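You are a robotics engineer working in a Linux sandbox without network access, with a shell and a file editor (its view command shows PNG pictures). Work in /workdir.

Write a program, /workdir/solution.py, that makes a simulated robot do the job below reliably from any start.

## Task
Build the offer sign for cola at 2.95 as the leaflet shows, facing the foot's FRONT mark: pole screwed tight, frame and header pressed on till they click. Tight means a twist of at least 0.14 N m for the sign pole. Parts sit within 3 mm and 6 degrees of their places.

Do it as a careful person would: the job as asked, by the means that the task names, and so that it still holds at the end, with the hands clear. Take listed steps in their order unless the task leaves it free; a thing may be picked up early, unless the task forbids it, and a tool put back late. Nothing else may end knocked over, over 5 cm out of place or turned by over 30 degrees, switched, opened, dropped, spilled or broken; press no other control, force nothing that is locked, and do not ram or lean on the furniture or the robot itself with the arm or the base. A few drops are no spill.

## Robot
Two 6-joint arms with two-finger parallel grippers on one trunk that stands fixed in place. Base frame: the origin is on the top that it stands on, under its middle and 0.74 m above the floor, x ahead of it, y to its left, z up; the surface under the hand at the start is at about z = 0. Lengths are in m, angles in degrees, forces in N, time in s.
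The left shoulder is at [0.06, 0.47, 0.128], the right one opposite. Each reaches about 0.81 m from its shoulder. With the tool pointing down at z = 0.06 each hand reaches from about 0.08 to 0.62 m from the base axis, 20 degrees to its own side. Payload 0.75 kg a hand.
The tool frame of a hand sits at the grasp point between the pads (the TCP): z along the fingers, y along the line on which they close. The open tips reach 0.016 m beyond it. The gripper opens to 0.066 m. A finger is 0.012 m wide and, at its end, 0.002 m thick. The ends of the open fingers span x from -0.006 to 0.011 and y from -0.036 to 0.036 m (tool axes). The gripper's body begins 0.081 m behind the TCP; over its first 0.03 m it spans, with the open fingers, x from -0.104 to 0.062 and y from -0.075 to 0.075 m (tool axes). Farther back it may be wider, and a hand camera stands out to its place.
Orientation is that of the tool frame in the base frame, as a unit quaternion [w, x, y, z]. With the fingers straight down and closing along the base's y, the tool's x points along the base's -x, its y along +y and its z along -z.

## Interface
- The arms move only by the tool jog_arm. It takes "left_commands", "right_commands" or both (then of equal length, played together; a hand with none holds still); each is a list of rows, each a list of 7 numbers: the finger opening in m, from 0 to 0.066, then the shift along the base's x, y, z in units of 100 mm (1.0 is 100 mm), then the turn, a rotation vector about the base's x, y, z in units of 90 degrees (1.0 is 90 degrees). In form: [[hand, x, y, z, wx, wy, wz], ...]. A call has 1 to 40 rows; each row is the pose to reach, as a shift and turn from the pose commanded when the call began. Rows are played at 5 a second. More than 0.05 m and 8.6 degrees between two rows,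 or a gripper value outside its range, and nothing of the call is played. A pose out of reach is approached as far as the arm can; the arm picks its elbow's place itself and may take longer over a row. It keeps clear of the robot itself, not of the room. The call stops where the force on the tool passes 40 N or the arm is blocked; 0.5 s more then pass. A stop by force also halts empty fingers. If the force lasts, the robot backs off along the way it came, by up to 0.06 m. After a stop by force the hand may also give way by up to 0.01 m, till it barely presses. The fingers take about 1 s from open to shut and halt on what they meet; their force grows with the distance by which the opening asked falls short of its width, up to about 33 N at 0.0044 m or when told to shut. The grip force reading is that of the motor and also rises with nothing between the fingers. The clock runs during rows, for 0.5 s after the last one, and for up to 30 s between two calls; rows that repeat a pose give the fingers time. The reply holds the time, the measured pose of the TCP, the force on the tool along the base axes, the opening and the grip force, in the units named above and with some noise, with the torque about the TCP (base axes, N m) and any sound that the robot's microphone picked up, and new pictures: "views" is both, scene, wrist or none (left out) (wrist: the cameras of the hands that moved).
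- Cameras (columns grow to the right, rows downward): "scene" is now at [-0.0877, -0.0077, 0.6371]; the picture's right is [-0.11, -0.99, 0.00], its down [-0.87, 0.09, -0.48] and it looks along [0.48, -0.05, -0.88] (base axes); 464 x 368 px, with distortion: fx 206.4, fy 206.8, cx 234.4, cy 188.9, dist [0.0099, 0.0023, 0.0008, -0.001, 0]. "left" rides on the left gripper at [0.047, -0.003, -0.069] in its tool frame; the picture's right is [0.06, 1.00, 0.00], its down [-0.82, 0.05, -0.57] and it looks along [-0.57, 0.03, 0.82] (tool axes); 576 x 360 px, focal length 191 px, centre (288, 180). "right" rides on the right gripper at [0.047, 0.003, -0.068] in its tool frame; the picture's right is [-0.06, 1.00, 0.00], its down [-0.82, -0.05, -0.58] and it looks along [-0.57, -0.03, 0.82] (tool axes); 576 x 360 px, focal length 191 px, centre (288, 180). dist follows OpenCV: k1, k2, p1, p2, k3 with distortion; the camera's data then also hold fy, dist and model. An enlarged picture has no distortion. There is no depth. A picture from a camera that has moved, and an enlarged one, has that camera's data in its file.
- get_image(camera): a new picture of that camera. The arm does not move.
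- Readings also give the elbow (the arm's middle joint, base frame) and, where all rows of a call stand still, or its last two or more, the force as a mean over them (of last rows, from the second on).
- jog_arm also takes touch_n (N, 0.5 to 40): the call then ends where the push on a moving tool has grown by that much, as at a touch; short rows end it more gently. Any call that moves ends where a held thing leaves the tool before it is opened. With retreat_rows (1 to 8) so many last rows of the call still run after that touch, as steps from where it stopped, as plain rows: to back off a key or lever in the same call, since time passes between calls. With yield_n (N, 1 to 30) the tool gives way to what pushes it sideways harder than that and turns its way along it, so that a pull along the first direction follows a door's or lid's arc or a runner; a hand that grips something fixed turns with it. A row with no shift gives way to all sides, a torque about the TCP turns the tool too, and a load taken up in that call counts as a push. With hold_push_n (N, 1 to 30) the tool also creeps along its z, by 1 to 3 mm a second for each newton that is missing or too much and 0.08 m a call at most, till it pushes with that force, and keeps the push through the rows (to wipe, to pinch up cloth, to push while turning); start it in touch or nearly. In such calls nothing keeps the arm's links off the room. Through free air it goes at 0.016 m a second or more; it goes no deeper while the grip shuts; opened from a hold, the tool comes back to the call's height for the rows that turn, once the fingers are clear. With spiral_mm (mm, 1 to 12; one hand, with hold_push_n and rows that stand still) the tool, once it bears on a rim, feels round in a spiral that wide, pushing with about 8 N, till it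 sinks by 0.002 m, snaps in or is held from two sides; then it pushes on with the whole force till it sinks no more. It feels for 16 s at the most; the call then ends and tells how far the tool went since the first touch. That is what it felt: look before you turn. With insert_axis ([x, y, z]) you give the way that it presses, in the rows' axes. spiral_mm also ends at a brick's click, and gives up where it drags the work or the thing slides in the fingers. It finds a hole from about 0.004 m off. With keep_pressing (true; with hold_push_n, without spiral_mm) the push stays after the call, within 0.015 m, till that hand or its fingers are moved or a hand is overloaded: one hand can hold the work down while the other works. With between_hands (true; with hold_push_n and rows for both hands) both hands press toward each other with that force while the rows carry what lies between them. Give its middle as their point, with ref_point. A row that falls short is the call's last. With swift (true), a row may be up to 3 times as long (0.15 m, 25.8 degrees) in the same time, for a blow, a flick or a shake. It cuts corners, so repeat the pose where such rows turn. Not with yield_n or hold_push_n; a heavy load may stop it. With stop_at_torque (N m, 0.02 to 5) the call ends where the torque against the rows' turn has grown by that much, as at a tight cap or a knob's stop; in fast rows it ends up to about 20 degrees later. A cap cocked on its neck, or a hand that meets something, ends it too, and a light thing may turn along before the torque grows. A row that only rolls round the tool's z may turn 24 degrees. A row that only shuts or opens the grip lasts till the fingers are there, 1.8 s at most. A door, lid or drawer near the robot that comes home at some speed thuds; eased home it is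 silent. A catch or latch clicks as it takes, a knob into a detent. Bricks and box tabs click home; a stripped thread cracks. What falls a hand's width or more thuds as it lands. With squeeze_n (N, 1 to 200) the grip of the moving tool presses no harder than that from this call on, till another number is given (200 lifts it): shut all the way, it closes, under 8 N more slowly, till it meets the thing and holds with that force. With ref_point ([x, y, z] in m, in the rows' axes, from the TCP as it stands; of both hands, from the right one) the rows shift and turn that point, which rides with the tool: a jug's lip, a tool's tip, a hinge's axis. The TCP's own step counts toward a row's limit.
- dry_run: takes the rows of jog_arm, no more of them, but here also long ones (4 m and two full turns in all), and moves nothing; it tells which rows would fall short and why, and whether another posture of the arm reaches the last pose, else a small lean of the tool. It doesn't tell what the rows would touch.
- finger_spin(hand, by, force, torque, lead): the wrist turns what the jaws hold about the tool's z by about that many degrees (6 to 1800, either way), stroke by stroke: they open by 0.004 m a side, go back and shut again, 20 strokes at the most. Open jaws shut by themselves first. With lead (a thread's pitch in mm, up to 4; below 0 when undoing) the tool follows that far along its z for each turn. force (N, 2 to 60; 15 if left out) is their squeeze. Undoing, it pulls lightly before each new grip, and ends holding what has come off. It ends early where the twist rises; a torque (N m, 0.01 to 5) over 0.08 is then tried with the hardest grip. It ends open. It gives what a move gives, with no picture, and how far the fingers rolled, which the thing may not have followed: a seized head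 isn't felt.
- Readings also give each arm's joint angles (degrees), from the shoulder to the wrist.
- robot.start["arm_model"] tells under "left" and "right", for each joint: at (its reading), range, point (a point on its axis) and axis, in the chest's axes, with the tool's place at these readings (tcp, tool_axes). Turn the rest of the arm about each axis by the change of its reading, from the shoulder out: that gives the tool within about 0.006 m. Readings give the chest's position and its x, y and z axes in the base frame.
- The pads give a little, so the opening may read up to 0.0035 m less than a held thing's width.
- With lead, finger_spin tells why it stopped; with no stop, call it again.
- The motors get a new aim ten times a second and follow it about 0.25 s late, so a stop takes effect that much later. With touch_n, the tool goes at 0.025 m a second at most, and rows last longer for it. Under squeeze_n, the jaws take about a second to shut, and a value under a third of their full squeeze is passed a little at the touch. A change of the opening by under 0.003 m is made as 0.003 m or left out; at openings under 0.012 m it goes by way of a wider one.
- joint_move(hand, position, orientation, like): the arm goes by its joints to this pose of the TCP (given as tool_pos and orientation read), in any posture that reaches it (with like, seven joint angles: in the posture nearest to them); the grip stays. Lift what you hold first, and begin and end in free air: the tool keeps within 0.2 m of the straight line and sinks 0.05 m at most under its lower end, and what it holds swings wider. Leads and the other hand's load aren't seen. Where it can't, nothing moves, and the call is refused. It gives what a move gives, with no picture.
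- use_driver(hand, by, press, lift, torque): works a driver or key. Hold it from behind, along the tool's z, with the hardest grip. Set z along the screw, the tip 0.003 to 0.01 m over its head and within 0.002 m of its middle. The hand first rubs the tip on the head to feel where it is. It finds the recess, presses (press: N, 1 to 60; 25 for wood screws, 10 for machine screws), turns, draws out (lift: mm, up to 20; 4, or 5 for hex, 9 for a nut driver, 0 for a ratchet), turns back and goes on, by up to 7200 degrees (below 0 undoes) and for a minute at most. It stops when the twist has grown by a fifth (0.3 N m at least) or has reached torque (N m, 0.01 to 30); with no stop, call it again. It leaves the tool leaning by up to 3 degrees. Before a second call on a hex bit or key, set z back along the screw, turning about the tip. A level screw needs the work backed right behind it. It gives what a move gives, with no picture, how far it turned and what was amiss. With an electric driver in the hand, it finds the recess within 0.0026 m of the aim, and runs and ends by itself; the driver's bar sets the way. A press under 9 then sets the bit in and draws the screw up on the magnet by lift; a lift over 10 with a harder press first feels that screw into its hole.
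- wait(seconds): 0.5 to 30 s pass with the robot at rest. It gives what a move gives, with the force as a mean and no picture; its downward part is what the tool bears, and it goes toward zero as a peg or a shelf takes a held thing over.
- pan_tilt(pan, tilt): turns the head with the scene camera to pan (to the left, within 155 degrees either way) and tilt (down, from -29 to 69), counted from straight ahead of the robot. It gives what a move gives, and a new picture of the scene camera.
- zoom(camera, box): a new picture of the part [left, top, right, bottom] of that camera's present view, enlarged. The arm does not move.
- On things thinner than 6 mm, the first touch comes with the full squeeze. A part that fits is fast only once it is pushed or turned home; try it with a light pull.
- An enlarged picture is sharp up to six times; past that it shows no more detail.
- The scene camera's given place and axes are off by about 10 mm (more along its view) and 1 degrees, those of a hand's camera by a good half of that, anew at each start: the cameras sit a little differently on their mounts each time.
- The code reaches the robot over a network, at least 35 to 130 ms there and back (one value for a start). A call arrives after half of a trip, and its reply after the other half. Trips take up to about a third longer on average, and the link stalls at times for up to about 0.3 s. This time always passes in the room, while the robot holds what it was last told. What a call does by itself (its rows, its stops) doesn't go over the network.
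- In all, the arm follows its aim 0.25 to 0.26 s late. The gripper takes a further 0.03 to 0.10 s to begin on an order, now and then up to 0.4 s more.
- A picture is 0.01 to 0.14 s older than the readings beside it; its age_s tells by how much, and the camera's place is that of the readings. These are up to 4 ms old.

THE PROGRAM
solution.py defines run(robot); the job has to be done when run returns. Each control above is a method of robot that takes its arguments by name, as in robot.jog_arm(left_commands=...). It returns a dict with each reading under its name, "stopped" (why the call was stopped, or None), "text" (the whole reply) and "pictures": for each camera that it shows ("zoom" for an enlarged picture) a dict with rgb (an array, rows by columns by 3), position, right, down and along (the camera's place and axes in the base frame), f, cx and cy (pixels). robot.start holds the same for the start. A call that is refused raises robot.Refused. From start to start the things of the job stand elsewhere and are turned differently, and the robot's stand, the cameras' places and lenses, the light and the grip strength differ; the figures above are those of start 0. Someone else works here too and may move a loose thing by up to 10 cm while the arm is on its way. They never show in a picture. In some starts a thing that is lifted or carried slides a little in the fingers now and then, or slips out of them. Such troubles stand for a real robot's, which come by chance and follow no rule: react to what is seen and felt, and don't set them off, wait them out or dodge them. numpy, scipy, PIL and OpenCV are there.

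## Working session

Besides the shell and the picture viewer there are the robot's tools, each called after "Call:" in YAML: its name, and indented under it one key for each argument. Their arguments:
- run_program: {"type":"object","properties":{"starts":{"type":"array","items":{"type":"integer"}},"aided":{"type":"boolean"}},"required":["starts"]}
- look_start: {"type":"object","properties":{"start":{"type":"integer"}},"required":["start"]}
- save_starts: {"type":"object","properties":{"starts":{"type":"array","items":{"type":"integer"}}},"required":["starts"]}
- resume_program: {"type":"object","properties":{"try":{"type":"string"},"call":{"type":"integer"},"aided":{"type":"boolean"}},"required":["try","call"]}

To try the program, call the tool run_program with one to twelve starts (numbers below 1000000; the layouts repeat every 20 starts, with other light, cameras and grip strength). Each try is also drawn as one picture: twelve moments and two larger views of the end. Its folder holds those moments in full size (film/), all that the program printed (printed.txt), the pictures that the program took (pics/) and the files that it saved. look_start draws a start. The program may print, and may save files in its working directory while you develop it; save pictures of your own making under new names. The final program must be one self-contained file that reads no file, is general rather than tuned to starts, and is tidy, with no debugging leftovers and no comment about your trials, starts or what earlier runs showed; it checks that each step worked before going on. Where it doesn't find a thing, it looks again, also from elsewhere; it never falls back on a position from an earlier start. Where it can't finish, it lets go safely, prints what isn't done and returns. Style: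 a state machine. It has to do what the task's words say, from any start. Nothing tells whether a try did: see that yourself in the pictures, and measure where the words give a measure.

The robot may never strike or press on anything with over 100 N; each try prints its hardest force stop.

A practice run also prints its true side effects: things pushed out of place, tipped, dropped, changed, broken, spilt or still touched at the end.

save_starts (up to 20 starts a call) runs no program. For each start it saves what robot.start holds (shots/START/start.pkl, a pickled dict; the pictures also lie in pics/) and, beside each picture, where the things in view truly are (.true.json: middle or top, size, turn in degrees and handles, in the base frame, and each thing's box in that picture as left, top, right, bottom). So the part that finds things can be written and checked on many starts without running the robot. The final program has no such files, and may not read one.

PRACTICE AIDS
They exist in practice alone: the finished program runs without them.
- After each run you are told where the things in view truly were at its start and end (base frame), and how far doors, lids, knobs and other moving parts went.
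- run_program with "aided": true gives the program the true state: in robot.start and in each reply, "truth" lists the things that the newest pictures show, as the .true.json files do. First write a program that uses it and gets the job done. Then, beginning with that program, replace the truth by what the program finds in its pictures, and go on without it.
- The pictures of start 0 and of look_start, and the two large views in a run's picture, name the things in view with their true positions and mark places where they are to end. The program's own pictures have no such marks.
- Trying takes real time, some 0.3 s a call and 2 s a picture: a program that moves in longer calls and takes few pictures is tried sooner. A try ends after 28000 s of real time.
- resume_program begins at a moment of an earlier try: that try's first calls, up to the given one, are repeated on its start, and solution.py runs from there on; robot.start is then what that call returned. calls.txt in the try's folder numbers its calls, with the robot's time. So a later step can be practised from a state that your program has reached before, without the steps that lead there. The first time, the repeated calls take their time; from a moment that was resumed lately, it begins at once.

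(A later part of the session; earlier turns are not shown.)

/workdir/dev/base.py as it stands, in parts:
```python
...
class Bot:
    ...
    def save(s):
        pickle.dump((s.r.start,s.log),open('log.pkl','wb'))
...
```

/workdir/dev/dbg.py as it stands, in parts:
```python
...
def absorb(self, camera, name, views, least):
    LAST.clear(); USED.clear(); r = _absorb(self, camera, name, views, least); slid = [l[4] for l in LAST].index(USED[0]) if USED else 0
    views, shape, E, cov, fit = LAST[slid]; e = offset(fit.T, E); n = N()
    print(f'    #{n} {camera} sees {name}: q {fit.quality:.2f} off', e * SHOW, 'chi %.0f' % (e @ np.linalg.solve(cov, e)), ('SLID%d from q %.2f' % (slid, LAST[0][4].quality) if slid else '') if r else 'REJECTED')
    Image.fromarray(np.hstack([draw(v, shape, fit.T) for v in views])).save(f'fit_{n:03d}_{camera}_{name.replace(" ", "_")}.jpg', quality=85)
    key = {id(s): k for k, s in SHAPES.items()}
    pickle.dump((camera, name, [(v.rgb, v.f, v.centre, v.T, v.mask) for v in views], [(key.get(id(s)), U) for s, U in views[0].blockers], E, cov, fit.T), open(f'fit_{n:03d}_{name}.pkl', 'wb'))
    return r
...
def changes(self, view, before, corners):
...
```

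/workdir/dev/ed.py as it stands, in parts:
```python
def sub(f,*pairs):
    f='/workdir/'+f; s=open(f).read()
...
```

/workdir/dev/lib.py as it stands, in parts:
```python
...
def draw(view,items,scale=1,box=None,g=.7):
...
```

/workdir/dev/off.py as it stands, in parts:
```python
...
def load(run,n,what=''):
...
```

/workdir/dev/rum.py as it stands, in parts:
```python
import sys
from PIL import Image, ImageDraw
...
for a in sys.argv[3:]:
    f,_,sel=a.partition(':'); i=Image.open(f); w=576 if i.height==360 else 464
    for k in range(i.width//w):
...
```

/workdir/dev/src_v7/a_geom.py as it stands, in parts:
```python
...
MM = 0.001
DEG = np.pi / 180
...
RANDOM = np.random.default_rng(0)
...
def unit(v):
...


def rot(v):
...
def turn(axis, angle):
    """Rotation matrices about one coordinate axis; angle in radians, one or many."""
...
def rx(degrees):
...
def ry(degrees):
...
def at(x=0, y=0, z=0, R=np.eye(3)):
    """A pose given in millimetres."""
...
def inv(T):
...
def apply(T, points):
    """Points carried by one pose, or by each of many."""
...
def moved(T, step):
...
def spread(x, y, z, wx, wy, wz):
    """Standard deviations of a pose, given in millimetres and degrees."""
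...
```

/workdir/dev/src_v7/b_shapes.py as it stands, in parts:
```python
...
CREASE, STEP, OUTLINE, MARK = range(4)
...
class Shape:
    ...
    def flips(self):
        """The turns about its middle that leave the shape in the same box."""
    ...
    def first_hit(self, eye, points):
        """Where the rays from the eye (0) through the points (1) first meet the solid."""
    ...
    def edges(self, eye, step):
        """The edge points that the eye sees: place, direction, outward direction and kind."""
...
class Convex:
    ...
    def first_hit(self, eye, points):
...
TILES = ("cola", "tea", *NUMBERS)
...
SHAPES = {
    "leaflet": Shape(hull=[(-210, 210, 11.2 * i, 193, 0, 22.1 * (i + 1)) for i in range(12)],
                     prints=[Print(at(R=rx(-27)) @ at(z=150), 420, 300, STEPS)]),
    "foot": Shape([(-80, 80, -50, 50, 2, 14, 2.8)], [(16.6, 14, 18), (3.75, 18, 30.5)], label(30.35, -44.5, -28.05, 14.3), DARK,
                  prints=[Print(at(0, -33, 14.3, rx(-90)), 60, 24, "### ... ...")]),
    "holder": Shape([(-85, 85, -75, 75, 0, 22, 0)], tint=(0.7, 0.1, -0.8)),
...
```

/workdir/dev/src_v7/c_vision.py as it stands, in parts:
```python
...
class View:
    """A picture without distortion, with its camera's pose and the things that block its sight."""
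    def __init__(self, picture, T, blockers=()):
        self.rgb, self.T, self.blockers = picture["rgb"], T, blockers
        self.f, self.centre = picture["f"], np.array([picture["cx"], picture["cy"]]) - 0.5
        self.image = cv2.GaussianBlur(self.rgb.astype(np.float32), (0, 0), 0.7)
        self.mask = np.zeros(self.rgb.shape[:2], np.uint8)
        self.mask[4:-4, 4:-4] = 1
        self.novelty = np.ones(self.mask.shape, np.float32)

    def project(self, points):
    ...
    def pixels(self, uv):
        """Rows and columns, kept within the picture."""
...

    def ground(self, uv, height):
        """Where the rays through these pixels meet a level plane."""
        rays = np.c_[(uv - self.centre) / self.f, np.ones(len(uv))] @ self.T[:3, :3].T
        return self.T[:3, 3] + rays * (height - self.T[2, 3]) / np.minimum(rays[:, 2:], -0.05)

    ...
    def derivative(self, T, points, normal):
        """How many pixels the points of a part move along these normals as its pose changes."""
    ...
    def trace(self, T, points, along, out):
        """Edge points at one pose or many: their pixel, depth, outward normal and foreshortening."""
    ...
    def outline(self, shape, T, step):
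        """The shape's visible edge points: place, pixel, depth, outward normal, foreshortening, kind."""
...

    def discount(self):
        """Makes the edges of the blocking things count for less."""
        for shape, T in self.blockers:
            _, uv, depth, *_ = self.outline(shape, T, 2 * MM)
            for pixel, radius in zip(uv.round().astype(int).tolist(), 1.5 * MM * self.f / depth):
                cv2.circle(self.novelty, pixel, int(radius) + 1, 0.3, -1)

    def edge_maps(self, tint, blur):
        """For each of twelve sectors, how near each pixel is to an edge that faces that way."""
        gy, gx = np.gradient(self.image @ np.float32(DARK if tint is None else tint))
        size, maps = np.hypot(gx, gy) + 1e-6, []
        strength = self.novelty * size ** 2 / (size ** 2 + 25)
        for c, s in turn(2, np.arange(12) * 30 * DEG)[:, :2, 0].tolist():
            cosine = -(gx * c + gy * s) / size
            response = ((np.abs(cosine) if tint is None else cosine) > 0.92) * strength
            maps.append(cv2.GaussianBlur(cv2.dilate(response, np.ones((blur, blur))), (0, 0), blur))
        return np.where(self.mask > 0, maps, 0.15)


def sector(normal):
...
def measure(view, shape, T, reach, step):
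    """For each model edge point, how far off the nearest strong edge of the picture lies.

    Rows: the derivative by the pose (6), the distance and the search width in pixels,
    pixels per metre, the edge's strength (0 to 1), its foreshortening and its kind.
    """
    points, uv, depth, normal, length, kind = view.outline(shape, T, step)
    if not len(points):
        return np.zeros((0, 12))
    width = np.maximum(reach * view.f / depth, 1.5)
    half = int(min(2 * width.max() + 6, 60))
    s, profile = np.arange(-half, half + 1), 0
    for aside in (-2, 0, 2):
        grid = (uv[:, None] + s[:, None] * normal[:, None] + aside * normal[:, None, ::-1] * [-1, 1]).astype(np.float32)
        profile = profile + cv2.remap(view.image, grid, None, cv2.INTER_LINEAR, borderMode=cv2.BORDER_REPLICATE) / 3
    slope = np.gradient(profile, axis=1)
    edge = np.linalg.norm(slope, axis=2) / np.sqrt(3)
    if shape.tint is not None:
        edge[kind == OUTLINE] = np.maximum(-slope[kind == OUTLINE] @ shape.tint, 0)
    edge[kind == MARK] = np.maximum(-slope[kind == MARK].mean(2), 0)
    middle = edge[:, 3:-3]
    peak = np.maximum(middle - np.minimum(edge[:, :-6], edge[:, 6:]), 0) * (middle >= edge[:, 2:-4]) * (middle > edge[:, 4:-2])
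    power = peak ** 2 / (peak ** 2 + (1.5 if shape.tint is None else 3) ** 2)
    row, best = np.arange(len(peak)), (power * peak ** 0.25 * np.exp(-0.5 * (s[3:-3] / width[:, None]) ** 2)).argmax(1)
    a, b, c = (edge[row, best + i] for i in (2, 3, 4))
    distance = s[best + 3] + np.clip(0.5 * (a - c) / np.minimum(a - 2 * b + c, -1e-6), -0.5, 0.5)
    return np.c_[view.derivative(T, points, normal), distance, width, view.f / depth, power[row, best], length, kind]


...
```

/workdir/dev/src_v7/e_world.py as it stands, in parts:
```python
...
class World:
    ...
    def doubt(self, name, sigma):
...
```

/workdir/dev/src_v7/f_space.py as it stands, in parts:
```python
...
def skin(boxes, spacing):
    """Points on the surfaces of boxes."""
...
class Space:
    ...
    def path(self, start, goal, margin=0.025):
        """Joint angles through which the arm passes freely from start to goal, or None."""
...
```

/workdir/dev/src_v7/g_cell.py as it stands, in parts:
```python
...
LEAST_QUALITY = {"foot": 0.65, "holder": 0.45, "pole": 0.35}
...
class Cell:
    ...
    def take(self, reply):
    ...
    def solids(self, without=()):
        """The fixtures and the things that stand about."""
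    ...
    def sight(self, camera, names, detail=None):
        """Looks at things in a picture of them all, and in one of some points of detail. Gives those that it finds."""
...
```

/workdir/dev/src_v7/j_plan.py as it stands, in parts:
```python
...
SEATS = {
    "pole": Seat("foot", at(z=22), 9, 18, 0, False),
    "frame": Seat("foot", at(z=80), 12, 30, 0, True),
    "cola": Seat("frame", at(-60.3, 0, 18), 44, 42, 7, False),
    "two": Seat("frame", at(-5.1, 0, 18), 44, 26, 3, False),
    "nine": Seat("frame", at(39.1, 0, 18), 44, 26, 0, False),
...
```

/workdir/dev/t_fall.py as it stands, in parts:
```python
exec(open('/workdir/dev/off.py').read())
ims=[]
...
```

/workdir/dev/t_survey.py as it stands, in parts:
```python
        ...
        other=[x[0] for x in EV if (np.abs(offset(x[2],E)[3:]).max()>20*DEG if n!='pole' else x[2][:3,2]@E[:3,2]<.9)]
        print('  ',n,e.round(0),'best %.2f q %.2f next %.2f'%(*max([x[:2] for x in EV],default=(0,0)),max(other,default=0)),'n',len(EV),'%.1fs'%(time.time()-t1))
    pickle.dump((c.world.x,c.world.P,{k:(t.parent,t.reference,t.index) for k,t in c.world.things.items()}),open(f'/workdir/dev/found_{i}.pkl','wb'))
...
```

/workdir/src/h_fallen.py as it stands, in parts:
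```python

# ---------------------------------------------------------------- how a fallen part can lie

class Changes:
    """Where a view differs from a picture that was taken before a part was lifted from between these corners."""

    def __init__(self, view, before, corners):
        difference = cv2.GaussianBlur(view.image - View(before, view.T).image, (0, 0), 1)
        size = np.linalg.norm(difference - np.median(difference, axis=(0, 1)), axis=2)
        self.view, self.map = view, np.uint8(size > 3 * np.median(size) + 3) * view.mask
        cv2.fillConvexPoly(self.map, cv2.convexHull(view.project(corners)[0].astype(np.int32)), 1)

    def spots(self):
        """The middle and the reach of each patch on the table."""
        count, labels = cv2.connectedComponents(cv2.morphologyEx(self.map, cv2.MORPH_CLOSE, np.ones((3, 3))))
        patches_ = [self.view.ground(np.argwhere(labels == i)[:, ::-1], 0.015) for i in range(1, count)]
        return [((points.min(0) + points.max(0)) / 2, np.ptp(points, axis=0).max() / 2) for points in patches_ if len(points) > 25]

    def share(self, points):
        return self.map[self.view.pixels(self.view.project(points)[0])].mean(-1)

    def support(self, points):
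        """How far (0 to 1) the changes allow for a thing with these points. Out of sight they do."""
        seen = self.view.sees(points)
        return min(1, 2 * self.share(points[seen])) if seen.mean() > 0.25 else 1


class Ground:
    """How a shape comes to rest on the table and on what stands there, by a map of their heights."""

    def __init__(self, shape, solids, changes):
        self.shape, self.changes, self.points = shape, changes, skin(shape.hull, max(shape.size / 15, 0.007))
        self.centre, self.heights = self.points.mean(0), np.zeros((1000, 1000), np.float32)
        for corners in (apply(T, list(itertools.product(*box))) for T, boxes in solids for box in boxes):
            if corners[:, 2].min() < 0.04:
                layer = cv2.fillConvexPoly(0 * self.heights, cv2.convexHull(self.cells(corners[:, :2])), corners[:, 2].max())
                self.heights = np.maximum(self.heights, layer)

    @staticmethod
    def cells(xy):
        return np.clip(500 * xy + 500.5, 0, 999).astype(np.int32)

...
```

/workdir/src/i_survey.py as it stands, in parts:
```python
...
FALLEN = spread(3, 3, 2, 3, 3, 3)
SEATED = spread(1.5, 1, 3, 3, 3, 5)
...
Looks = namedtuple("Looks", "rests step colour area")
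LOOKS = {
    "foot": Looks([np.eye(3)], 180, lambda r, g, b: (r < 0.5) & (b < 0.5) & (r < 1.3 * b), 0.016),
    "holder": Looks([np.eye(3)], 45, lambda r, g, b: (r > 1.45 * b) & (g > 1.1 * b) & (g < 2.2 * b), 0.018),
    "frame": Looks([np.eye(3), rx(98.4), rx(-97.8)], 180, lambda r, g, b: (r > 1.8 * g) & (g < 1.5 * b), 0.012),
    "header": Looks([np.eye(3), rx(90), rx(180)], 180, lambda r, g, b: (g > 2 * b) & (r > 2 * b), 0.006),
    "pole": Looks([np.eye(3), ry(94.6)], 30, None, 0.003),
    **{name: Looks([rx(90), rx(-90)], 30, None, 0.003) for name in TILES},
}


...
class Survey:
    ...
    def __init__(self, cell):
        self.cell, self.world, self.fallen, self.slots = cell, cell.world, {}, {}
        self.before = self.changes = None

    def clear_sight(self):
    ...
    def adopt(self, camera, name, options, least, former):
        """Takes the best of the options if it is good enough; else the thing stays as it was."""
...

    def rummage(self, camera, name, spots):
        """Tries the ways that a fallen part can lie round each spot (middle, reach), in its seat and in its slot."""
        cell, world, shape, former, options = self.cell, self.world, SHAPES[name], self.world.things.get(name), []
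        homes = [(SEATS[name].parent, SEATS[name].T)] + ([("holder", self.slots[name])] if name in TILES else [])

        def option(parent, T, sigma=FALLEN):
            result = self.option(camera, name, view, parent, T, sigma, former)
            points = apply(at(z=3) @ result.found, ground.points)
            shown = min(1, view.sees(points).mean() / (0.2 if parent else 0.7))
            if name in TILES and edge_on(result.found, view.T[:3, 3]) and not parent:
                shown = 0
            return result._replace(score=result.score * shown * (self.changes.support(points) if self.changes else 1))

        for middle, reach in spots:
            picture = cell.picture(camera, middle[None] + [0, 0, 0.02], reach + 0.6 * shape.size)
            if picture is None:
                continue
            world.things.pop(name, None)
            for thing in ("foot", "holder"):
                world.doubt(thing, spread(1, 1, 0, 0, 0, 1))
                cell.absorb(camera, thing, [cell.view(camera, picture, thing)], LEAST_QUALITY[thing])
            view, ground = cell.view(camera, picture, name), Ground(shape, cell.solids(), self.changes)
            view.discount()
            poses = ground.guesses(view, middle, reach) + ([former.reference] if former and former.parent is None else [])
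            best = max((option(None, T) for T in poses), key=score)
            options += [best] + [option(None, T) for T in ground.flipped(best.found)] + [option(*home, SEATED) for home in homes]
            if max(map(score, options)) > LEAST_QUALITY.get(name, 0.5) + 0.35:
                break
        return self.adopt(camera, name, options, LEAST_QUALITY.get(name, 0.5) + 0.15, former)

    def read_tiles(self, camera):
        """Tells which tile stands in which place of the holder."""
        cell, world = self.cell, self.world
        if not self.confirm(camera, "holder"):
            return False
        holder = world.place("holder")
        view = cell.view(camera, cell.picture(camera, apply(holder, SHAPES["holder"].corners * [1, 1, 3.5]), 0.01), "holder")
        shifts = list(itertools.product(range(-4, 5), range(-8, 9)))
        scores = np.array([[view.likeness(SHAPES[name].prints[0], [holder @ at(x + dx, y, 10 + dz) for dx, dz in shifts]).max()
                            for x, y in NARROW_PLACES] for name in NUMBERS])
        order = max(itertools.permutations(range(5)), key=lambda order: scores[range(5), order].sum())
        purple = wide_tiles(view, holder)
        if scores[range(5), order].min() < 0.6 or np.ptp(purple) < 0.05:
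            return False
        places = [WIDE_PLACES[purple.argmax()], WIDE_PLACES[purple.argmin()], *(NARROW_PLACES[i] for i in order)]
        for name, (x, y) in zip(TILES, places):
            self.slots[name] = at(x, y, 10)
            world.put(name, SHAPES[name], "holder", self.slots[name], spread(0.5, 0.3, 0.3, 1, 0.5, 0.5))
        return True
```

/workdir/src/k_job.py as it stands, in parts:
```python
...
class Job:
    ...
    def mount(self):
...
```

View /workdir/pics/m.png

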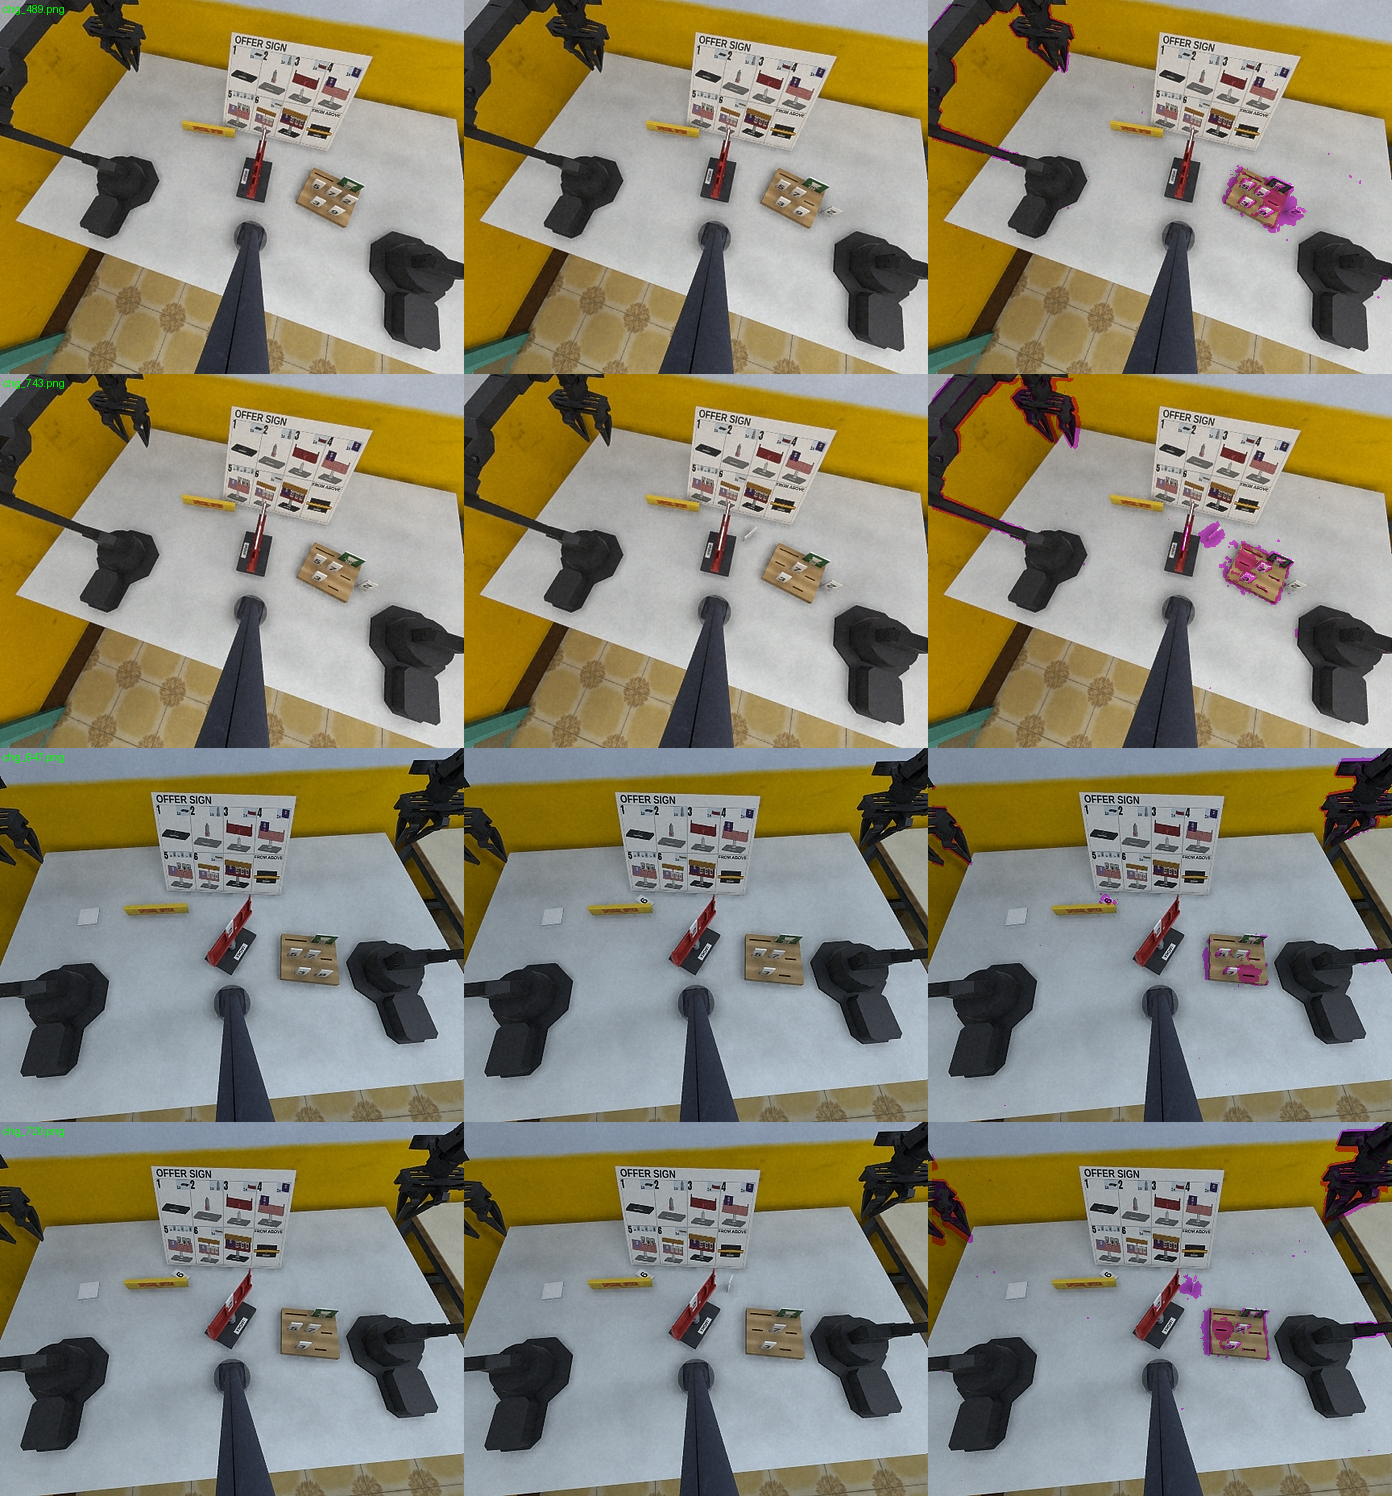

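```bash
cd /workdir && sed -i 's/^import sys/import sys,glob/; s/i=Image.open(f);/f=glob.glob(f)[0]; i=Image.open(f);/' dev/rum.py && python3 dev/rum.py 4 0.7 runs/036_start112/rum_669*.jpg:0,1,2 runs/036_start112/rum_680*.jpg:0,1,2 runs/036_start112/rum_734*.jpg:0,1 runs/036_start114/rum_506*.jpg:0,1,2 runs/036_start114/rum_566*.jpg:0 runs/036_start114/rum_759*.jpg:0,1 runs/036_start112/rum_782*.jpg:0,1 && echo ok
```

```text
ok
```

View /workdir/pics/m.png

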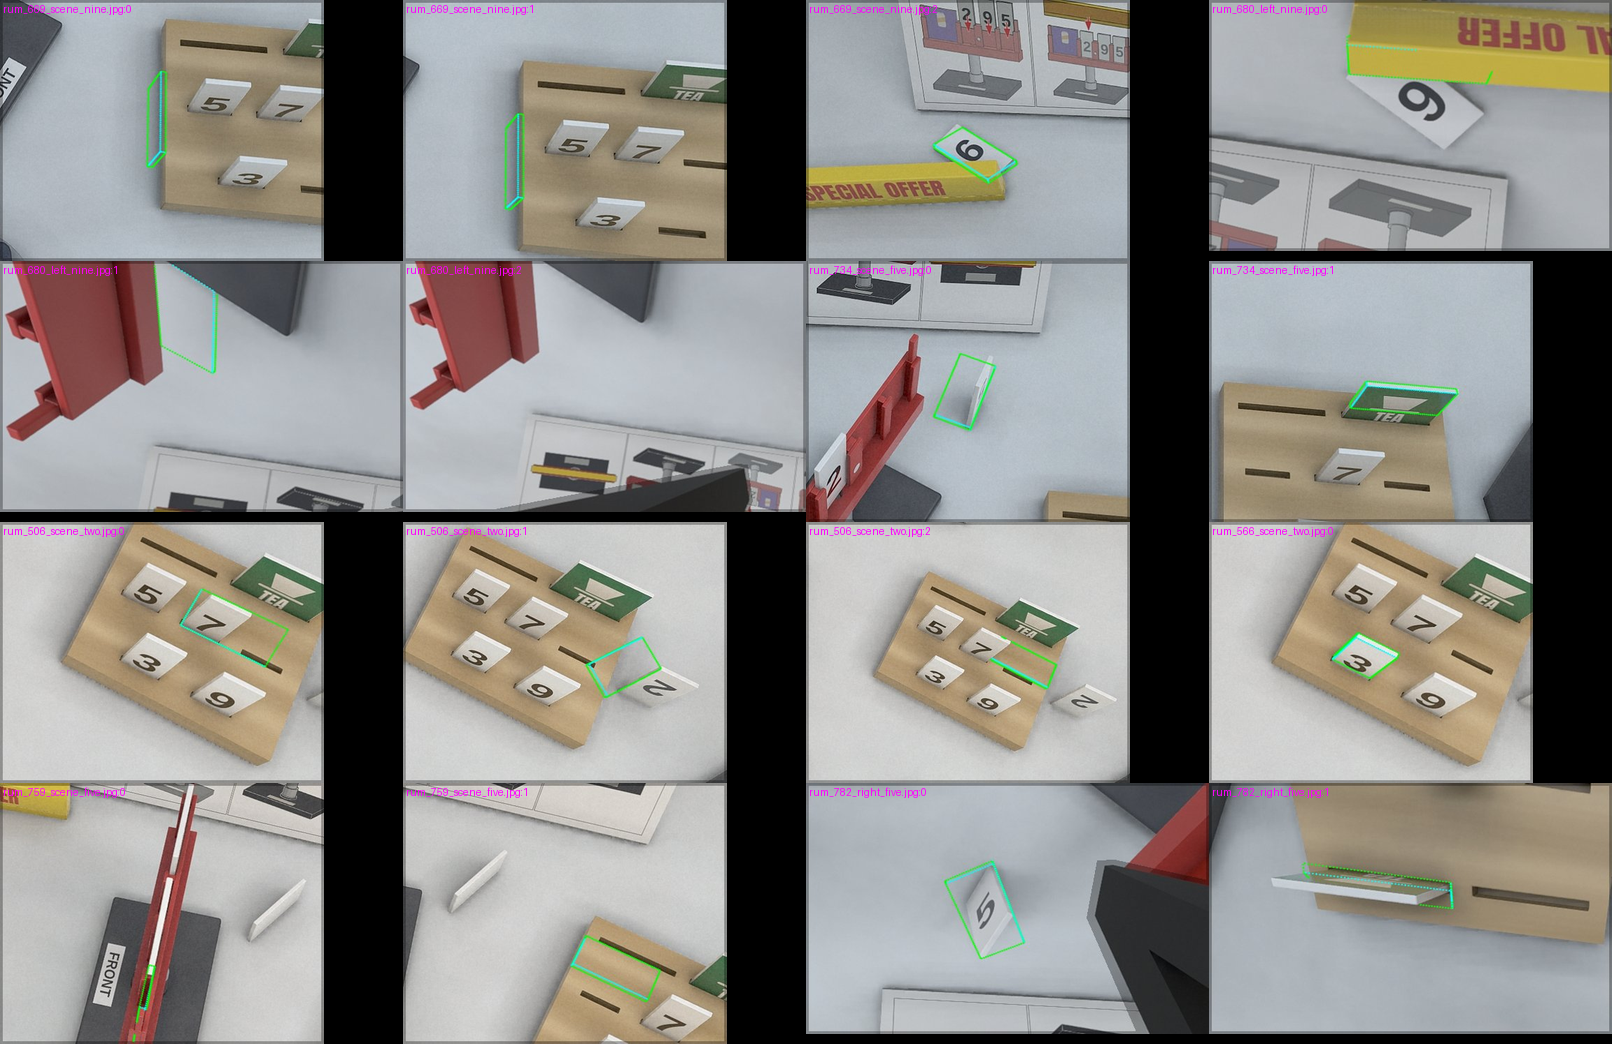

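```bash
cd /workdir && python3 - <<'E'
import sys; sys.path.insert(0,'dev')
from ed import sub
sub('src/c_vision.py',
('''        self.novelty = np.ones(self.mask.shape, np.float32)
''','''        self.novelty, self.depths, self.faint = np.ones(self.mask.shape, np.float32), None, 5
'''),
('''    def ground(self, uv, height):
        """Where the rays through these pixels meet a level plane."""
        rays = np.c_[(uv - self.centre) / self.f, np.ones(len(uv))] @ self.T[:3, :3].T
        return''','''    def rays(self, uv):
        return np.c_[(uv - self.centre) / self.f, np.ones(len(uv))] @ self.T[:3, :3].T

    def ground(self, uv, height):
        """Where the rays through these pixels meet a level plane."""
        rays = self.rays(uv)
        return'''),
('''    def discount(self):
        """Makes the edges of the blocking things count for less."""
        for shape, T in self.blockers:
            _, uv, depth, *_ = self.outline(shape, T, 2 * MM)
            for pixel, radius in zip(uv.round().astype(int).tolist(), 1.5 * MM * self.f / depth):
                cv2.circle(self.novelty, pixel, int(radius) + 1, 0.3, -1)
''','''    def explain(self):
        """Maps the depth of the blocking things and makes their edges count for less, and faint ones elsewhere for more."""
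        grid = np.mgrid[:self.mask.shape[0]:3, :self.mask.shape[1]:3]
        eye, far = self.T[:3, 3], self.T[:3, 3] + self.rays(grid[::-1].reshape(2, -1).T + 1)
        hits = np.min([shape.first_hit(apply(inv(T), eye), apply(inv(T), far)) for shape, T in self.blockers], axis=0)
        self.depths, self.faint = self.mask * np.kron(np.minimum(hits, 9).reshape(grid.shape[1:]), np.ones((3, 3)))[:len(self.mask), :len(self.mask.T)], 1.5
        for shape, T in self.blockers:
            _, uv, depth, *_ = self.outline(shape, T, 2 * MM)
            for pixel, radius in zip(uv.round().astype(int).tolist(), 1.5 * MM * self.f / depth):
                cv2.circle(self.novelty, pixel, int(radius) + 1, 0.3, -1)
        return self

    def shows(self, uv, depth):
        """A quick form of sees, for a view that is explained."""
        return depth < self.depths[self.pixels(uv)] + 3 * MM
'''),
('size ** 2 / (size ** 2 + 25)','size ** 2 / (size ** 2 + self.faint ** 2)'),
('''view.f / depth, power[row, best], length, kind]''','''view.f / depth, strength, length, kind]'''),
('''    return np.c_[view.derivative(T, points, normal), distance''','''    strength = power[row, best] * view.novelty[view.pixels(uv + distance[:, None] * normal)]
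    return np.c_[view.derivative(T, points, normal), distance'''))
open('src/h_fallen.py','w').write('''

# ---------------------------------------------------------------- how a fallen part can lie

FACES_DOWN = np.array([rx(0), rx(90), rx(180), rx(-90), ry(90), ry(-90)])


class Changes:
    """Where a view differs from a picture that was taken before a part was lifted from between these corners."""

    def __init__(self, view, before, corners):
        difference = cv2.GaussianBlur(view.image - View(before, view.T).image, (0, 0), 1)
        size = np.linalg.norm(difference - np.median(difference, axis=(0, 1)), axis=2)
        self.view, self.map = view.explain(), cv2.dilate(np.uint8(size > 3 * np.median(size) + 3), np.ones((3, 3)))
        cv2.fillConvexPoly(self.map, cv2.convexHull(view.project(corners)[0].astype(np.int32)), 1)

    def spots(self):
        """The middle and the radius of each patch of the table that has changed."""
        count, labels = cv2.connectedComponents(cv2.morphologyEx(self.map, cv2.MORPH_OPEN, np.ones((6, 6))))
        found = [self.view.ground(np.argwhere(labels == i)[:, ::-1], 0.015) for i in range(1, count)]
        spots = [((points.min(0) + points.max(0)) / 2, np.ptp(points, axis=0).max() / 2) for points in found]
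        return [(middle, radius) for middle, radius in spots if -0.1 < middle[0] < 0.65 and abs(middle[1]) < 0.55]

    def allow(self, points):
        """At which of these points something new may be: where it has changed, or out of sight."""
        uv, depth = self.view.project(points)
        return (self.map[self.view.pixels(uv)] > 0) | ~self.view.shows(uv, depth)


class Ground:
    """How a shape comes to rest on the table and on what stands there, by a map of their heights."""

    def __init__(self, shape, solids):
        self.shape, self.points = shape, skin(shape.hull, max(shape.size / 15, 0.007))
        self.centre, self.heights = self.points.mean(0), np.zeros((1000, 1000), np.float32)
        for corners in (apply(T, list(itertools.product(*box))) for T, boxes in solids for box in boxes):
            if corners[:, 2].min() < 0.04:
                layer = cv2.fillConvexPoly(0 * self.heights, cv2.convexHull(self.cells(corners[:, :2])), corners[:, 2].max())
                self.heights = np.maximum(self.heights, layer)

    @staticmethod
    def cells(xy):
        return np.clip(500 * xy + 500.5, 0, 999).astype(np.int32)

    def drop(self, xy, R):
        """How high the shape's centre stays when it is let down at these places, so turned."""
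        turned = (np.float32(R).reshape(-1, 3) @ np.float32(self.points - self.centre).T).reshape(len(R), 3, -1)
        cells = self.cells(turned[:, :2] + np.float32(xy)[..., None])
        return (self.heights.take(1000 * cells[:, 1] + cells[:, 0]) - turned[:, 2]).max(1)

    def settle(self, xy, R, angles):
        """The poses that the shape reaches from there by tipping, in steps of these angles, while its centre sinks."""
        z = self.drop(xy, R)
        for angle, axis, side in itertools.product(angles, range(3), (1, -1)):
            tipped = R @ turn(axis, side * angle * DEG)
            height = self.drop(xy, tipped)
            sinks = height < z - 0.01 * MM * angle
            R, z = np.where(sinks[:, None, None], tipped, R), np.where(sinks, height, z)
        poses = np.tile(np.eye(4), (len(R), 1, 1))
        poses[:, :3, :3], poses[:, :3, 3] = R, np.c_[xy, z] - R @ self.centre
        return poses

    def middles(self, poses):
        return apply(poses, [self.centre])[:, 0]

    def flipped(self, T):
        """The resting poses that take up about the same room as this one."""
        poses = T @ np.array(self.shape.flips())
        return self.settle(self.middles(poses)[:, :2], poses[:, :3, :3], (12, 6, 3, 1.5, 0.7) if self.shape.tint else ())

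    def scatter(self, middle, reach, count):
        """Resting poses round a place: half of them tumbled, half set on a face. A round shape keeps its y level."""
        heading, slope, roll, *xy = RANDOM.uniform(-1, 1, (5, count))
        xy, R = middle[:2] + reach * np.transpose(xy), turn(2, np.pi * heading)
        tumbled = turn(1, np.arccos(slope)) @ turn(2, np.pi * roll * (len(self.shape.lo) > 0))
        return np.vstack([self.settle(xy, R @ tumbled, (24, 24, 24, 12, 6, 3, 1.5)), self.settle(xy, R @ RANDOM.choice(FACES_DOWN, count), (3,))])

    def vary(self, poses, shift):
        """Resting poses about this far from the given ones."""
        steps = RANDOM.normal(0, shift, (len(poses), 5))
        R = rot(steps[:, 2:] * [0.5, 0.5, 1.5] / self.shape.size) @ poses[:, :3, :3]
        return self.settle(self.middles(poses)[:, :2] + 0.7 * steps[:, :2], R, (6, 6, 6, 3, 1.5, 0.7))


class Rummage:
    """The search of one view for a fallen part, by its outline, its colour and what has changed on the table."""

    def __init__(self, view, ground, colour, changes):
        self.view, self.ground, self.shape, self.changes = view.explain(), ground, ground.shape, changes
        self.coloured = colour(*np.moveaxis(view.image + 1, 2, 0))
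        self.inside = ground.centre + 0.8 * (ground.points[np.linspace(0, len(ground.points) - 1, 48).astype(int)] - ground.centre)

    def support(self, poses):
        """For each pose, the share of the part that shows, and how much of that has its colour and is new."""
        points = apply(poses, self.inside)
        uv, depth = self.view.project(points)
        shown, right = self.view.shows(uv, depth), self.coloured[self.view.pixels(uv)] & (self.changes.allow(points) if self.changes else True)
        return shown.mean(1), (shown & right).sum(1) / (shown.sum(1) + 1)

    def breadth(self, poses):
        """Less than 1 where a tile is seen nearly edge on, for then any line would pass for it."""
        facing = np.abs((unit(self.ground.middles(poses) - self.view.T[:3, 3]) * poses[:, :3, 1]).sum(1))
        return np.minimum(facing / 0.25 + (np.ptp(self.ground.points[:, 1]) > 5 * MM), 1)

    def agreement(self, poses, blur):
        """How well the picture shows the part at each of many poses, within a blur in metres."""
        view, depth = self.view, np.median(self.view.project(poses[:, :3, 3])[1])
        maps = view.edge_maps(self.shape.tint, int(np.clip(0.6 * blur * view.f / depth, 1, 15)))
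        eyes = np.einsum("nij,ni->nj", poses[:, :3, :3], view.T[:3, 3] - poses[:, :3, 3])
        aspects, scores = np.round(3 * unit(eyes - self.ground.centre)) @ [1, 7, 49], np.zeros(len(poses))
        for alike in (aspects == aspect for aspect in np.unique(aspects)):
            *edges, kind = self.shape.edges(eyes[alike].mean(0), self.shape.size / 20)
            uv, depth, normal, length = view.trace(poses[alike], *(a[kind == OUTLINE] for a in edges))
            shown = length * view.shows(uv, depth)
            scores[alike] = (maps[(sector(normal), *view.pixels(uv))] * shown).sum(1) / ((0.6 * shown + 0.4 * length).sum(1) + 10)
        return scores * self.support(poses)[1] * self.breadth(poses)

    def guesses(self, middle, reach, keep=6):
        """Distinct resting poses near a place that agree best with the picture."""
        poses = self.ground.scatter(middle, reach, int(np.clip(3e6 * reach ** 2, 6000, 30000)))
        for blur, parents in ((6 * MM, 300), (3 * MM, 100), (2 * MM, 30)):
            poses = poses[np.argsort(-self.agreement(poses, blur))[:parents]]
            poses = np.vstack([poses, self.ground.vary(poses[np.arange(3000) % parents], blur)])
        poses, found = poses[np.argsort(-self.agreement(poses, 1.5 * MM))], []
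        while len(poses) and len(found) < keep:
            found.append(poses[0])
            poses = poses[np.linalg.norm(self.ground.middles(poses) - self.ground.middles(poses[:1]), axis=1) > 4 * MM]
        return found
''')
s=open('src/i_survey.py').read()
a=s.index('    def rummage('); b=s.index('    def read_tiles')
s=s[:a]+'''    def ways(self, camera, name, picture, middle, reach, former):
        """The ways that a fallen part may lie by one picture: round a spot, as it was last seen, in its seat and in its slot."""
        cell, world, shape = self.cell, self.world, SHAPES[name]
        world.things.pop(name, None)
        for thing in ("foot", "holder"):
            world.doubt(thing, spread(1, 1, 0, 0, 0, 1))
            cell.absorb(camera, thing, [cell.view(camera, picture, thing)], LEAST_QUALITY[thing])
        ground = Ground(shape, cell.solids())
        search = Rummage(cell.view(camera, picture, name), ground, LOOKS[name].colour or pale, self.changes)

        def option(T, parent=None):
            result = self.option(camera, name, search.view, parent, T, SEATED if parent else FALLEN, former)
            poses = (at(z=2) @ result.found)[None]
            (shown,), (right,) = search.support(poses)
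            tried = [np.linalg.norm(ground.middles(poses) - place) < 0.015 for place in self.tried]
            weight = min(1, shown / (0.2 if parent else 0.6)) * min(1, right / 0.7) * (1 if former else search.breadth(poses)[0])
            return result._replace(score=result.score * weight - 0.08 * sum(tried))

        best = max(map(option, search.guesses(middle, reach) + ([former.reference] if former else [])), key=score)
        homes = [(SEATS[name].T, SEATS[name].parent)] + ([(self.slots[name], "holder")] if name in TILES else [])
        return [best, *map(option, ground.flipped(best.found)), *itertools.starmap(option, homes)]

    def rummage(self, camera, name, spots):
        """Looks for a fallen part round each spot (middle, reach)."""
        former, least, options = self.world.things.get(name), LEAST_QUALITY.get(name, 0.5), []
        for middle, reach in spots:
            picture = self.cell.picture(camera, middle[None], reach + 0.6 * SHAPES[name].size)
            if picture is not None and max(map(score, options), default=0) < least + 0.3:
                options += self.ways(camera, name, picture, middle, reach, former)
        return self.adopt(camera, name, options, least + (0 if former else 0.1), former)

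'''+s[b:]
open('src/i_survey.py','w').write(s)
sub('src/i_survey.py',
('''    **{name: Looks([rx(90), rx(-90)], 30, None, 0.003) for name in TILES},
}
''','''    **{name: Looks([], 0, None, 0) for name in TILES},
}


def pale(r, g, b):
    return np.maximum(r, g) < 1.4 * b
'''),
("        self.before = self.changes = None\n","        self.before, self.changes, self.tried = None, None, []\n"))
E
cat > dev/t_rum.py <<'E'
"""t_rum.py run:state:chg:rum:k:x,y,reach ...  offline test of the search for fallen parts"""
import sys,time
exec(open('/workdir/dev/off.py').read())
np.set_printoptions(precision=2,suppress=True,linewidth=200)
CASES={
 'nine':('036_start112',646,647,669,2,(365,155),(377,157,2)),
 'nineL':('036_start112',646,647,680,0,(365,155),(377,157,2)),
 'five':('036_start112',719,720,734,0,(310,-140),(296,-137,33)),
 'fiveR':('036_start112',719,720,782,0,(310,-140),(296,-137,33)),
 'fiveRh':('036_start112',719,720,782,1,(135,-200),None),
 'fiveh':('036_start112',719,720,734,1,(150,-280),None),
 'two':('036_start114',488,489,506,2,(210,-300,90),(180,-360,33)),
 'two0':('036_start114',488,489,506,0,(210,-220,70),None),
 'five2':('036_start114',742,743,759,1,(310,-80,70),(320,-40,33)),
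 'five2h':('036_start114',742,743,759,0,(200,20,60),None),
 'frame':('036_start112',318,319,331,0,(130,40,50),(107,43,89)),
 'pole1':('036_start112',52,53,55,-1,(215,90),(221,88,13)),
 'pole2':('036_start112',118,119,120,0,(250,-55),(244,-49,26)),
 'cola':('036_start112',508,509,510,0,(160,100),(161,104,10)),
 'cola2':('036_start114',347,348,369,None,(355,-125),(348,-124,2)),
}
def pic(v): return dict(rgb=v[0],f=v[1],cx=v[2][0]+.5,cy=v[2][1]+.5)
ims=[]
for key in sys.argv[1:] or CASES:
    run,st,chg,rum,k,spot,truth=CASES[key]
    job=load(run,st,'survey'); c,w,F=job.cell,job.world,job.finder; name=job.part
    v,before,corners=pickle.load(open(f'/workdir/runs/{run}/chg_{chg:03d}.pkl','rb'))
    F.changes=Changes(c.view('scene',pic(v),name),before,corners)
    vs=pickle.load(open(f'/workdir/runs/{run}/rum_{rum:03d}_{name}.pkl','rb')); mid=np.array([*spot[:2],15])*MM; reach=spot[2]*MM if len(spot)>2 else .035
    if k is None: k=np.argmin([np.linalg.norm(View(pic(v),v[3]).project(mid)[0]-[232,184]) for v in vs])
    v=vs[k]; t=time.process_time()
    if v[0].shape[0]==360:
        c.nominal['scene']=v[3]@inv(moved(np.eye(4),w.x[w.mount['scene']])); w.P[w.mount['scene']]*=.2; w.P[:,w.mount['scene']]*=.2
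        _v=c.view
        def view(*a,**kw):
            r=_v(*a,**kw); r.mask=v[4].copy(); return r
        c.view=view
    O=F.ways('scene',name,pic(v),mid,reach,None); b=max(O,key=score); cc=SHAPES[name].corners.mean(0)
    print(key,'best %.2f'%b.score,b.parent,'mid',(apply(b.found,cc)*1e3).round(),'z',b.found[:3,2],'y',b.found[:3,1],'truth',truth,'all',np.array([o.score for o in O]),'%.0fs'%(time.process_time()-t))
    if '-s' in os.environ.get('O',''): print('   spots',*[(np.r_[m[:2],r]*1e3).round() for m,r in F.changes.spots()])
    im=np.zeros((368,576,3),np.uint8); d=draw(b.view,SHAPES[name],b.found); im[:d.shape[0],:d.shape[1]]=d; cv2.putText(im,f'{key} {b.score:.2f}',(5,20),0,.7,(255,0,255),2); ims.append(cv2.resize(im,None,fx=.65,fy=.65,interpolation=cv2.INTER_AREA))
while len(ims)%4: ims.append(0*ims[0])
from PIL import Image
Image.fromarray(np.vstack([np.hstack(ims[i:i+4]) for i in range(0,len(ims),4)])).save('/workdir/pics/m.png')
E
cat dev/lib.py; ls runs/036_start11{2,4}/state_*survey* | sed 's/.*start//' | tr '\n' ' '
```

```text
import glob,pickle,sys,time
for f in sorted(glob.glob('/workdir/src/[a-y]_*.py')): exec(compile(open(f).read(),f,'exec'))
from PIL import Image
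np.set_printoptions(precision=3,suppress=True,linewidth=200)
def q2R(q): return Rotation.from_quat([*q[1:],q[0]]).as_matrix()
def sheet(ims,cols=3,out='/workdir/pics/m.png'):
    h=max(i.shape[0] for i in ims);w=max(i.shape[1] for i in ims)
    W=np.zeros((h*((len(ims)+cols-1)//cols),w*cols,3),np.uint8)
    for k,i in enumerate(ims): W[k//cols*h:k//cols*h+i.shape[0],k%cols*w:k%cols*w+i.shape[1]]=i
    Image.fromarray(W).save(out)
def gam(im,g=0.6): return (255*(im/255.)**g).astype(np.uint8)
SHOW = np.array([1e3] * 3 + [1 / DEG] * 3)
SH=SHAPES
def loadfit(run,n,name=''):
    cam,name,vs,bl,E,cov,T=pickle.load(open(glob.glob(f'/workdir/runs/{run}*/fit_{n:03d}*{name}.pkl')[0],'rb'))
    V=[]
    for rgb,f,c,Tc,mask in vs:
        v=View(dict(rgb=rgb,f=f,cx=c[0]+.5,cy=c[1]+.5),Tc,[(SH[k],U) for k,U in bl if k in SH]);v.mask=mask;V.append(v)
    return V,bl,E,cov,T
def draw(view,items,scale=1,box=None,g=.7):
    im=cv2.resize(gam(view.rgb,g),None,fx=scale,fy=scale,interpolation=cv2.INTER_CUBIC)
    for shape,T in items:
        pts,uv,depth,n,l,kind=view.outline(shape,T,MM)
        for (u,v),k in zip((uv+.5)*scale-.5,kind): cv2.circle(im,(int(u*16),int(v*16)),14,[(0,255,255),(0,0,255),(0,255,0),(255,0,255)][k],-1,cv2.LINE_AA,4)
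    return im if box is None else im[box[1]*scale:box[3]*scale,box[0]*scale:box[2]*scale]
112/state_004_survey_pole.pkl 112/state_052_survey_pole.pkl 112/state_1054_survey_five.pkl 112/state_1174_survey_header.pkl 112/state_118_survey_pole.pkl 112/state_318_survey_frame.pkl 112/state_359_survey_frame.pkl 112/state_380_survey_frame.pkl 112/state_415_survey_frame.pkl 112/state_508_survey_cola.pkl 112/state_545_survey_cola.pkl 112/state_646_survey_nine.pkl 112/state_682_survey_nine.pkl 112/state_719_survey_five.pkl 112/state_797_survey_five.pkl 112/state_887_survey_five.pkl 112/state_973_survey_five.pkl 114/state_004_survey_pole.pkl 114/state_038_survey_pole.pkl 114/state_072_survey_pole.pkl 114/state_1036_survey_header.pkl 114/state_213_survey_frame.pkl 114/state_232_survey_frame.pkl 114/state_347_survey_cola.pkl 114/state_488_survey_two.pkl 114/state_554_survey_two.pkl 114/state_571_survey_two.pkl 114/state_587_survey_two.pkl 114/state_601_survey_two.pkl 114/state_626_survey_two.pkl 114/state_690_survey_nine.pkl 114/state_742_survey_five.pkl 114/state_804_survey_five.pkl 114/state_848_survey_five.pkl 114/state_888_survey_five.pkl 114/state_948_survey_five.pkl 
```

```bash
cd /workdir && export OMP_NUM_THREADS=1 OPENBLAS_NUM_THREADS=1 && sed -i 's/^import sys,time/import sys,time,os/; s/draw(b.view,SHAPES\[name\],b.found)/draw(b.view,[(SHAPES[name],b.found)],g=1)/' dev/t_rum.py && O=-s python3 dev/t_rum.py
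```

```text
nine best 0.63 None mid [370. 154.  15.] z [0.4  0.8  0.45] y [ 0.14  0.43 -0.89] truth (377, 157, 2) all [0.63 0.09 0.03 0.14 0.06 0.   0.  ] 4s
   spots [376. 151.  32.] [ 108. -161.   52.] [ 136. -197.   11.] [  63. -283.   41.] [  78. -208.    9.]Traceback (most recent call last):
  File "/workdir/dev/t_rum.py", line 41, in <module>
    im=np.zeros((368,576,3),np.uint8); d=draw(b.view,[(SHAPES[name],b.found)],g=1); im[:d.shape[0],:d.shape[1]]=d; cv2.putText(im,f'{key} {b.score:.2f}',(5,20),0,.7,(255,0,255),2); ims.append(cv2.resize(im,None,fx=.65,fy=.65,interpolation=cv2.INTER_AREA))
                                                                                    ~~^^^^^^^^^^^^^^^^^^^^^^^^^
ValueError: could not broadcast input array from shape (374,464,3) into shape (368,464,3)
```

```bash
cd /workdir && export OMP_NUM_THREADS=1 OPENBLAS_NUM_THREADS=1 && sed -i 's/np.zeros((368,576,3)/np.zeros((380,576,3)/' dev/t_rum.py && O=-s python3 dev/t_rum.py
```

```text
nine best 0.63 None mid [370. 154.  15.] z [0.4  0.8  0.45] y [ 0.14  0.43 -0.89] truth (377, 157, 2) all [0.63 0.09 0.03 0.14 0.06 0.   0.  ] 4s
   spots [376. 151.  32.] [ 108. -161.   52.] [ 136. -197.   11.] [  63. -283.   41.] [  78. -208.    9.]
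nineL best 0.61 None mid [374. 154.  18.] z [-0.32 -0.83 -0.45] y [ 0.13  0.43 -0.89] truth (377, 157, 2) all [0.48 0.48 0.48 0.61 0.36 0.   0.  ] 5s
   spots [376. 151.  32.] [ 108. -161.   52.] [ 136. -197.   11.] [  63. -283.   41.] [  78. -208.    9.]
five best 0.39 None mid [ 299. -142.   33.] z [ 0.03 -0.02 -1.  ] y [-0.68 -0.73 -0.01] truth (296, -137, 33) all [0.39 0.26 0.26 0.25 0.26 0.   0.  ] 5s
   spots [ 294. -131.   46.] [ 186. -300.   16.] [ 130. -212.   76.] [ 173. -351.   25.] [ 122. -345.   17.] [  76. -220.   10.]
fiveR best 0.95 None mid [ 304. -141.   31.] z [ 0.01 -0.   -1.  ] y [0.47 0.88 0.  ] truth (296, -137, 33) all [0.95 0.95 0.78 0.84 0.84 0.   0.  ] 5s
   spots [ 294. -131.   46.] [ 186. -300.   16.] [ 130. -212.   76.] [ 173. -351.   25.] [ 122. -345.   17.] [  76. -220.   10.]
fiveRh best 0.00 None mid [ 122. -201.   24.] z [ 0.18  0.98 -0.  ] y [ 0.03 -0.01  1.  ] truth None all [0. 0. 0. 0. 0. 0. 0.] 3s
   spots [ 294. -131.   46.] [ 186. -300.   16.] [ 130. -212.   76.] [ 173. -351.   25.] [ 122. -345.   17.] [  76. -220.   10.]
fiveh best 0.29 None mid [ 120. -251.   55.] z [ 0.05 -0.03 -1.  ] y [ 0.98 -0.18  0.06] truth None all [0.29 0.05 0.01 0.02 0.02 0.   0.  ] 5s
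   spots [ 294. -131.   46.] [ 186. -300.   16.] [ 130. -212.   76.] [ 173. -351.   25.] [ 122. -345.   17.] [  76. -220.   10.]
two best 0.89 None mid [ 198. -333.   34.] z [-0.05  0.04 -1.  ] y [ 0.98 -0.21 -0.05] truth (180, -360, 33) all [0.82 0.81 0.81 0.89 0.73 0.   0.  ] 7s
   spots [ 217. -246.  138.] [ 188. -192.   25.]
two0 best 0.27 None mid [ 161. -231.   76.] z [ 0.14 -0.08  0.99] y [ 0.97 -0.18 -0.16] truth None all [0.26 0.27 0.22 0.26 0.23 0.   0.  ] 6s
   spots [ 217. -246.  138.] [ 188. -192.   25.]
five2 best 0.71 None mid [320. -48.  15.] z [-0.87  0.49 -0.  ] y [0.49 0.87 0.01] truth (320, -40, 33) all [0.71 0.71 0.71 0.71 0.71 0.   0.  ] 5s
   spots [311. -46.  62.] [265.  44.  58.] [ 300. -133.   16.] [ 224. -216.  124.] [ 177. -307.   11.] [ 139. -295.   24.]
five2h best 0.34 None mid [275. -29.  34.] z [ 0.11 -0.33  0.94] y [0.18 0.93 0.31] truth None all [0.31 0.27 0.34 0.28 0.34 0.   0.  ] 5s
   spots [311. -46.  62.] [265.  44.  58.] [ 300. -133.   16.] [ 224. -216.  124.] [ 177. -307.   11.] [ 139. -295.   24.]
frame best 0.96 None mid [106.  41.  95.] z [-0.4   0.31  0.86] y [ 0.61  0.79 -0.  ] truth (107, 43, 89) all [0.96 0.92 0.1  0.5  0.07 0.26] 10s
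   spots [151. 140. 192.] [ 29. 157.   8.]
pole1 best 0.68 None mid [212.  92.  13.] z [-0.67  0.73 -0.07] y [-0.74 -0.68  0.01] truth (221, 88, 13) all [0.68 0.53 0.35 0.53 0.34 0.  ] 6s
   spots [213.  68.  60.] [ 34. 100.  57.]
pole2 best 0.74 None mid [254. -59.  24.] z [ 0.8  -0.58 -0.13] y [-0.58 -0.81 -0.  ] truth (244, -49, 26) all [0.74 0.74 0.33 0.74 0.33 0.15] 6s
   spots [241. -58.  52.] [ 36. 103.  56.]
cola best 0.92 None mid [162. 103.  10.] z [ 0.62 -0.78  0.05] y [0.12 0.17 0.98] truth (161, 104, 10) all [0.91 0.92 0.91 0.91 0.91 0.83 0.81 0.81 0.8  0.01 0.  ] 7s
   spots [ 181. -253.  117.] [149.  95.  58.] [  71. -268.   48.] [  79. -336.   10.] [  32. -301.   38.] [  37. -212.   42.]
cola2 best 0.79 None mid [ 357. -125.    2.] z [ 0.34 -0.94  0.01] y [0.   0.01 1.  ] truth (348, -124, 2) all [0.79 0.72 0.71 0.7  0.71 0.66 0.61 0.64 0.63 0.   0.05] 8s
   spots [ 277. -208.  129.] [ 194. -197.   24.] [ 133. -241.   12.] [ 129. -281.   13.] [   8. -349.   25.]
```

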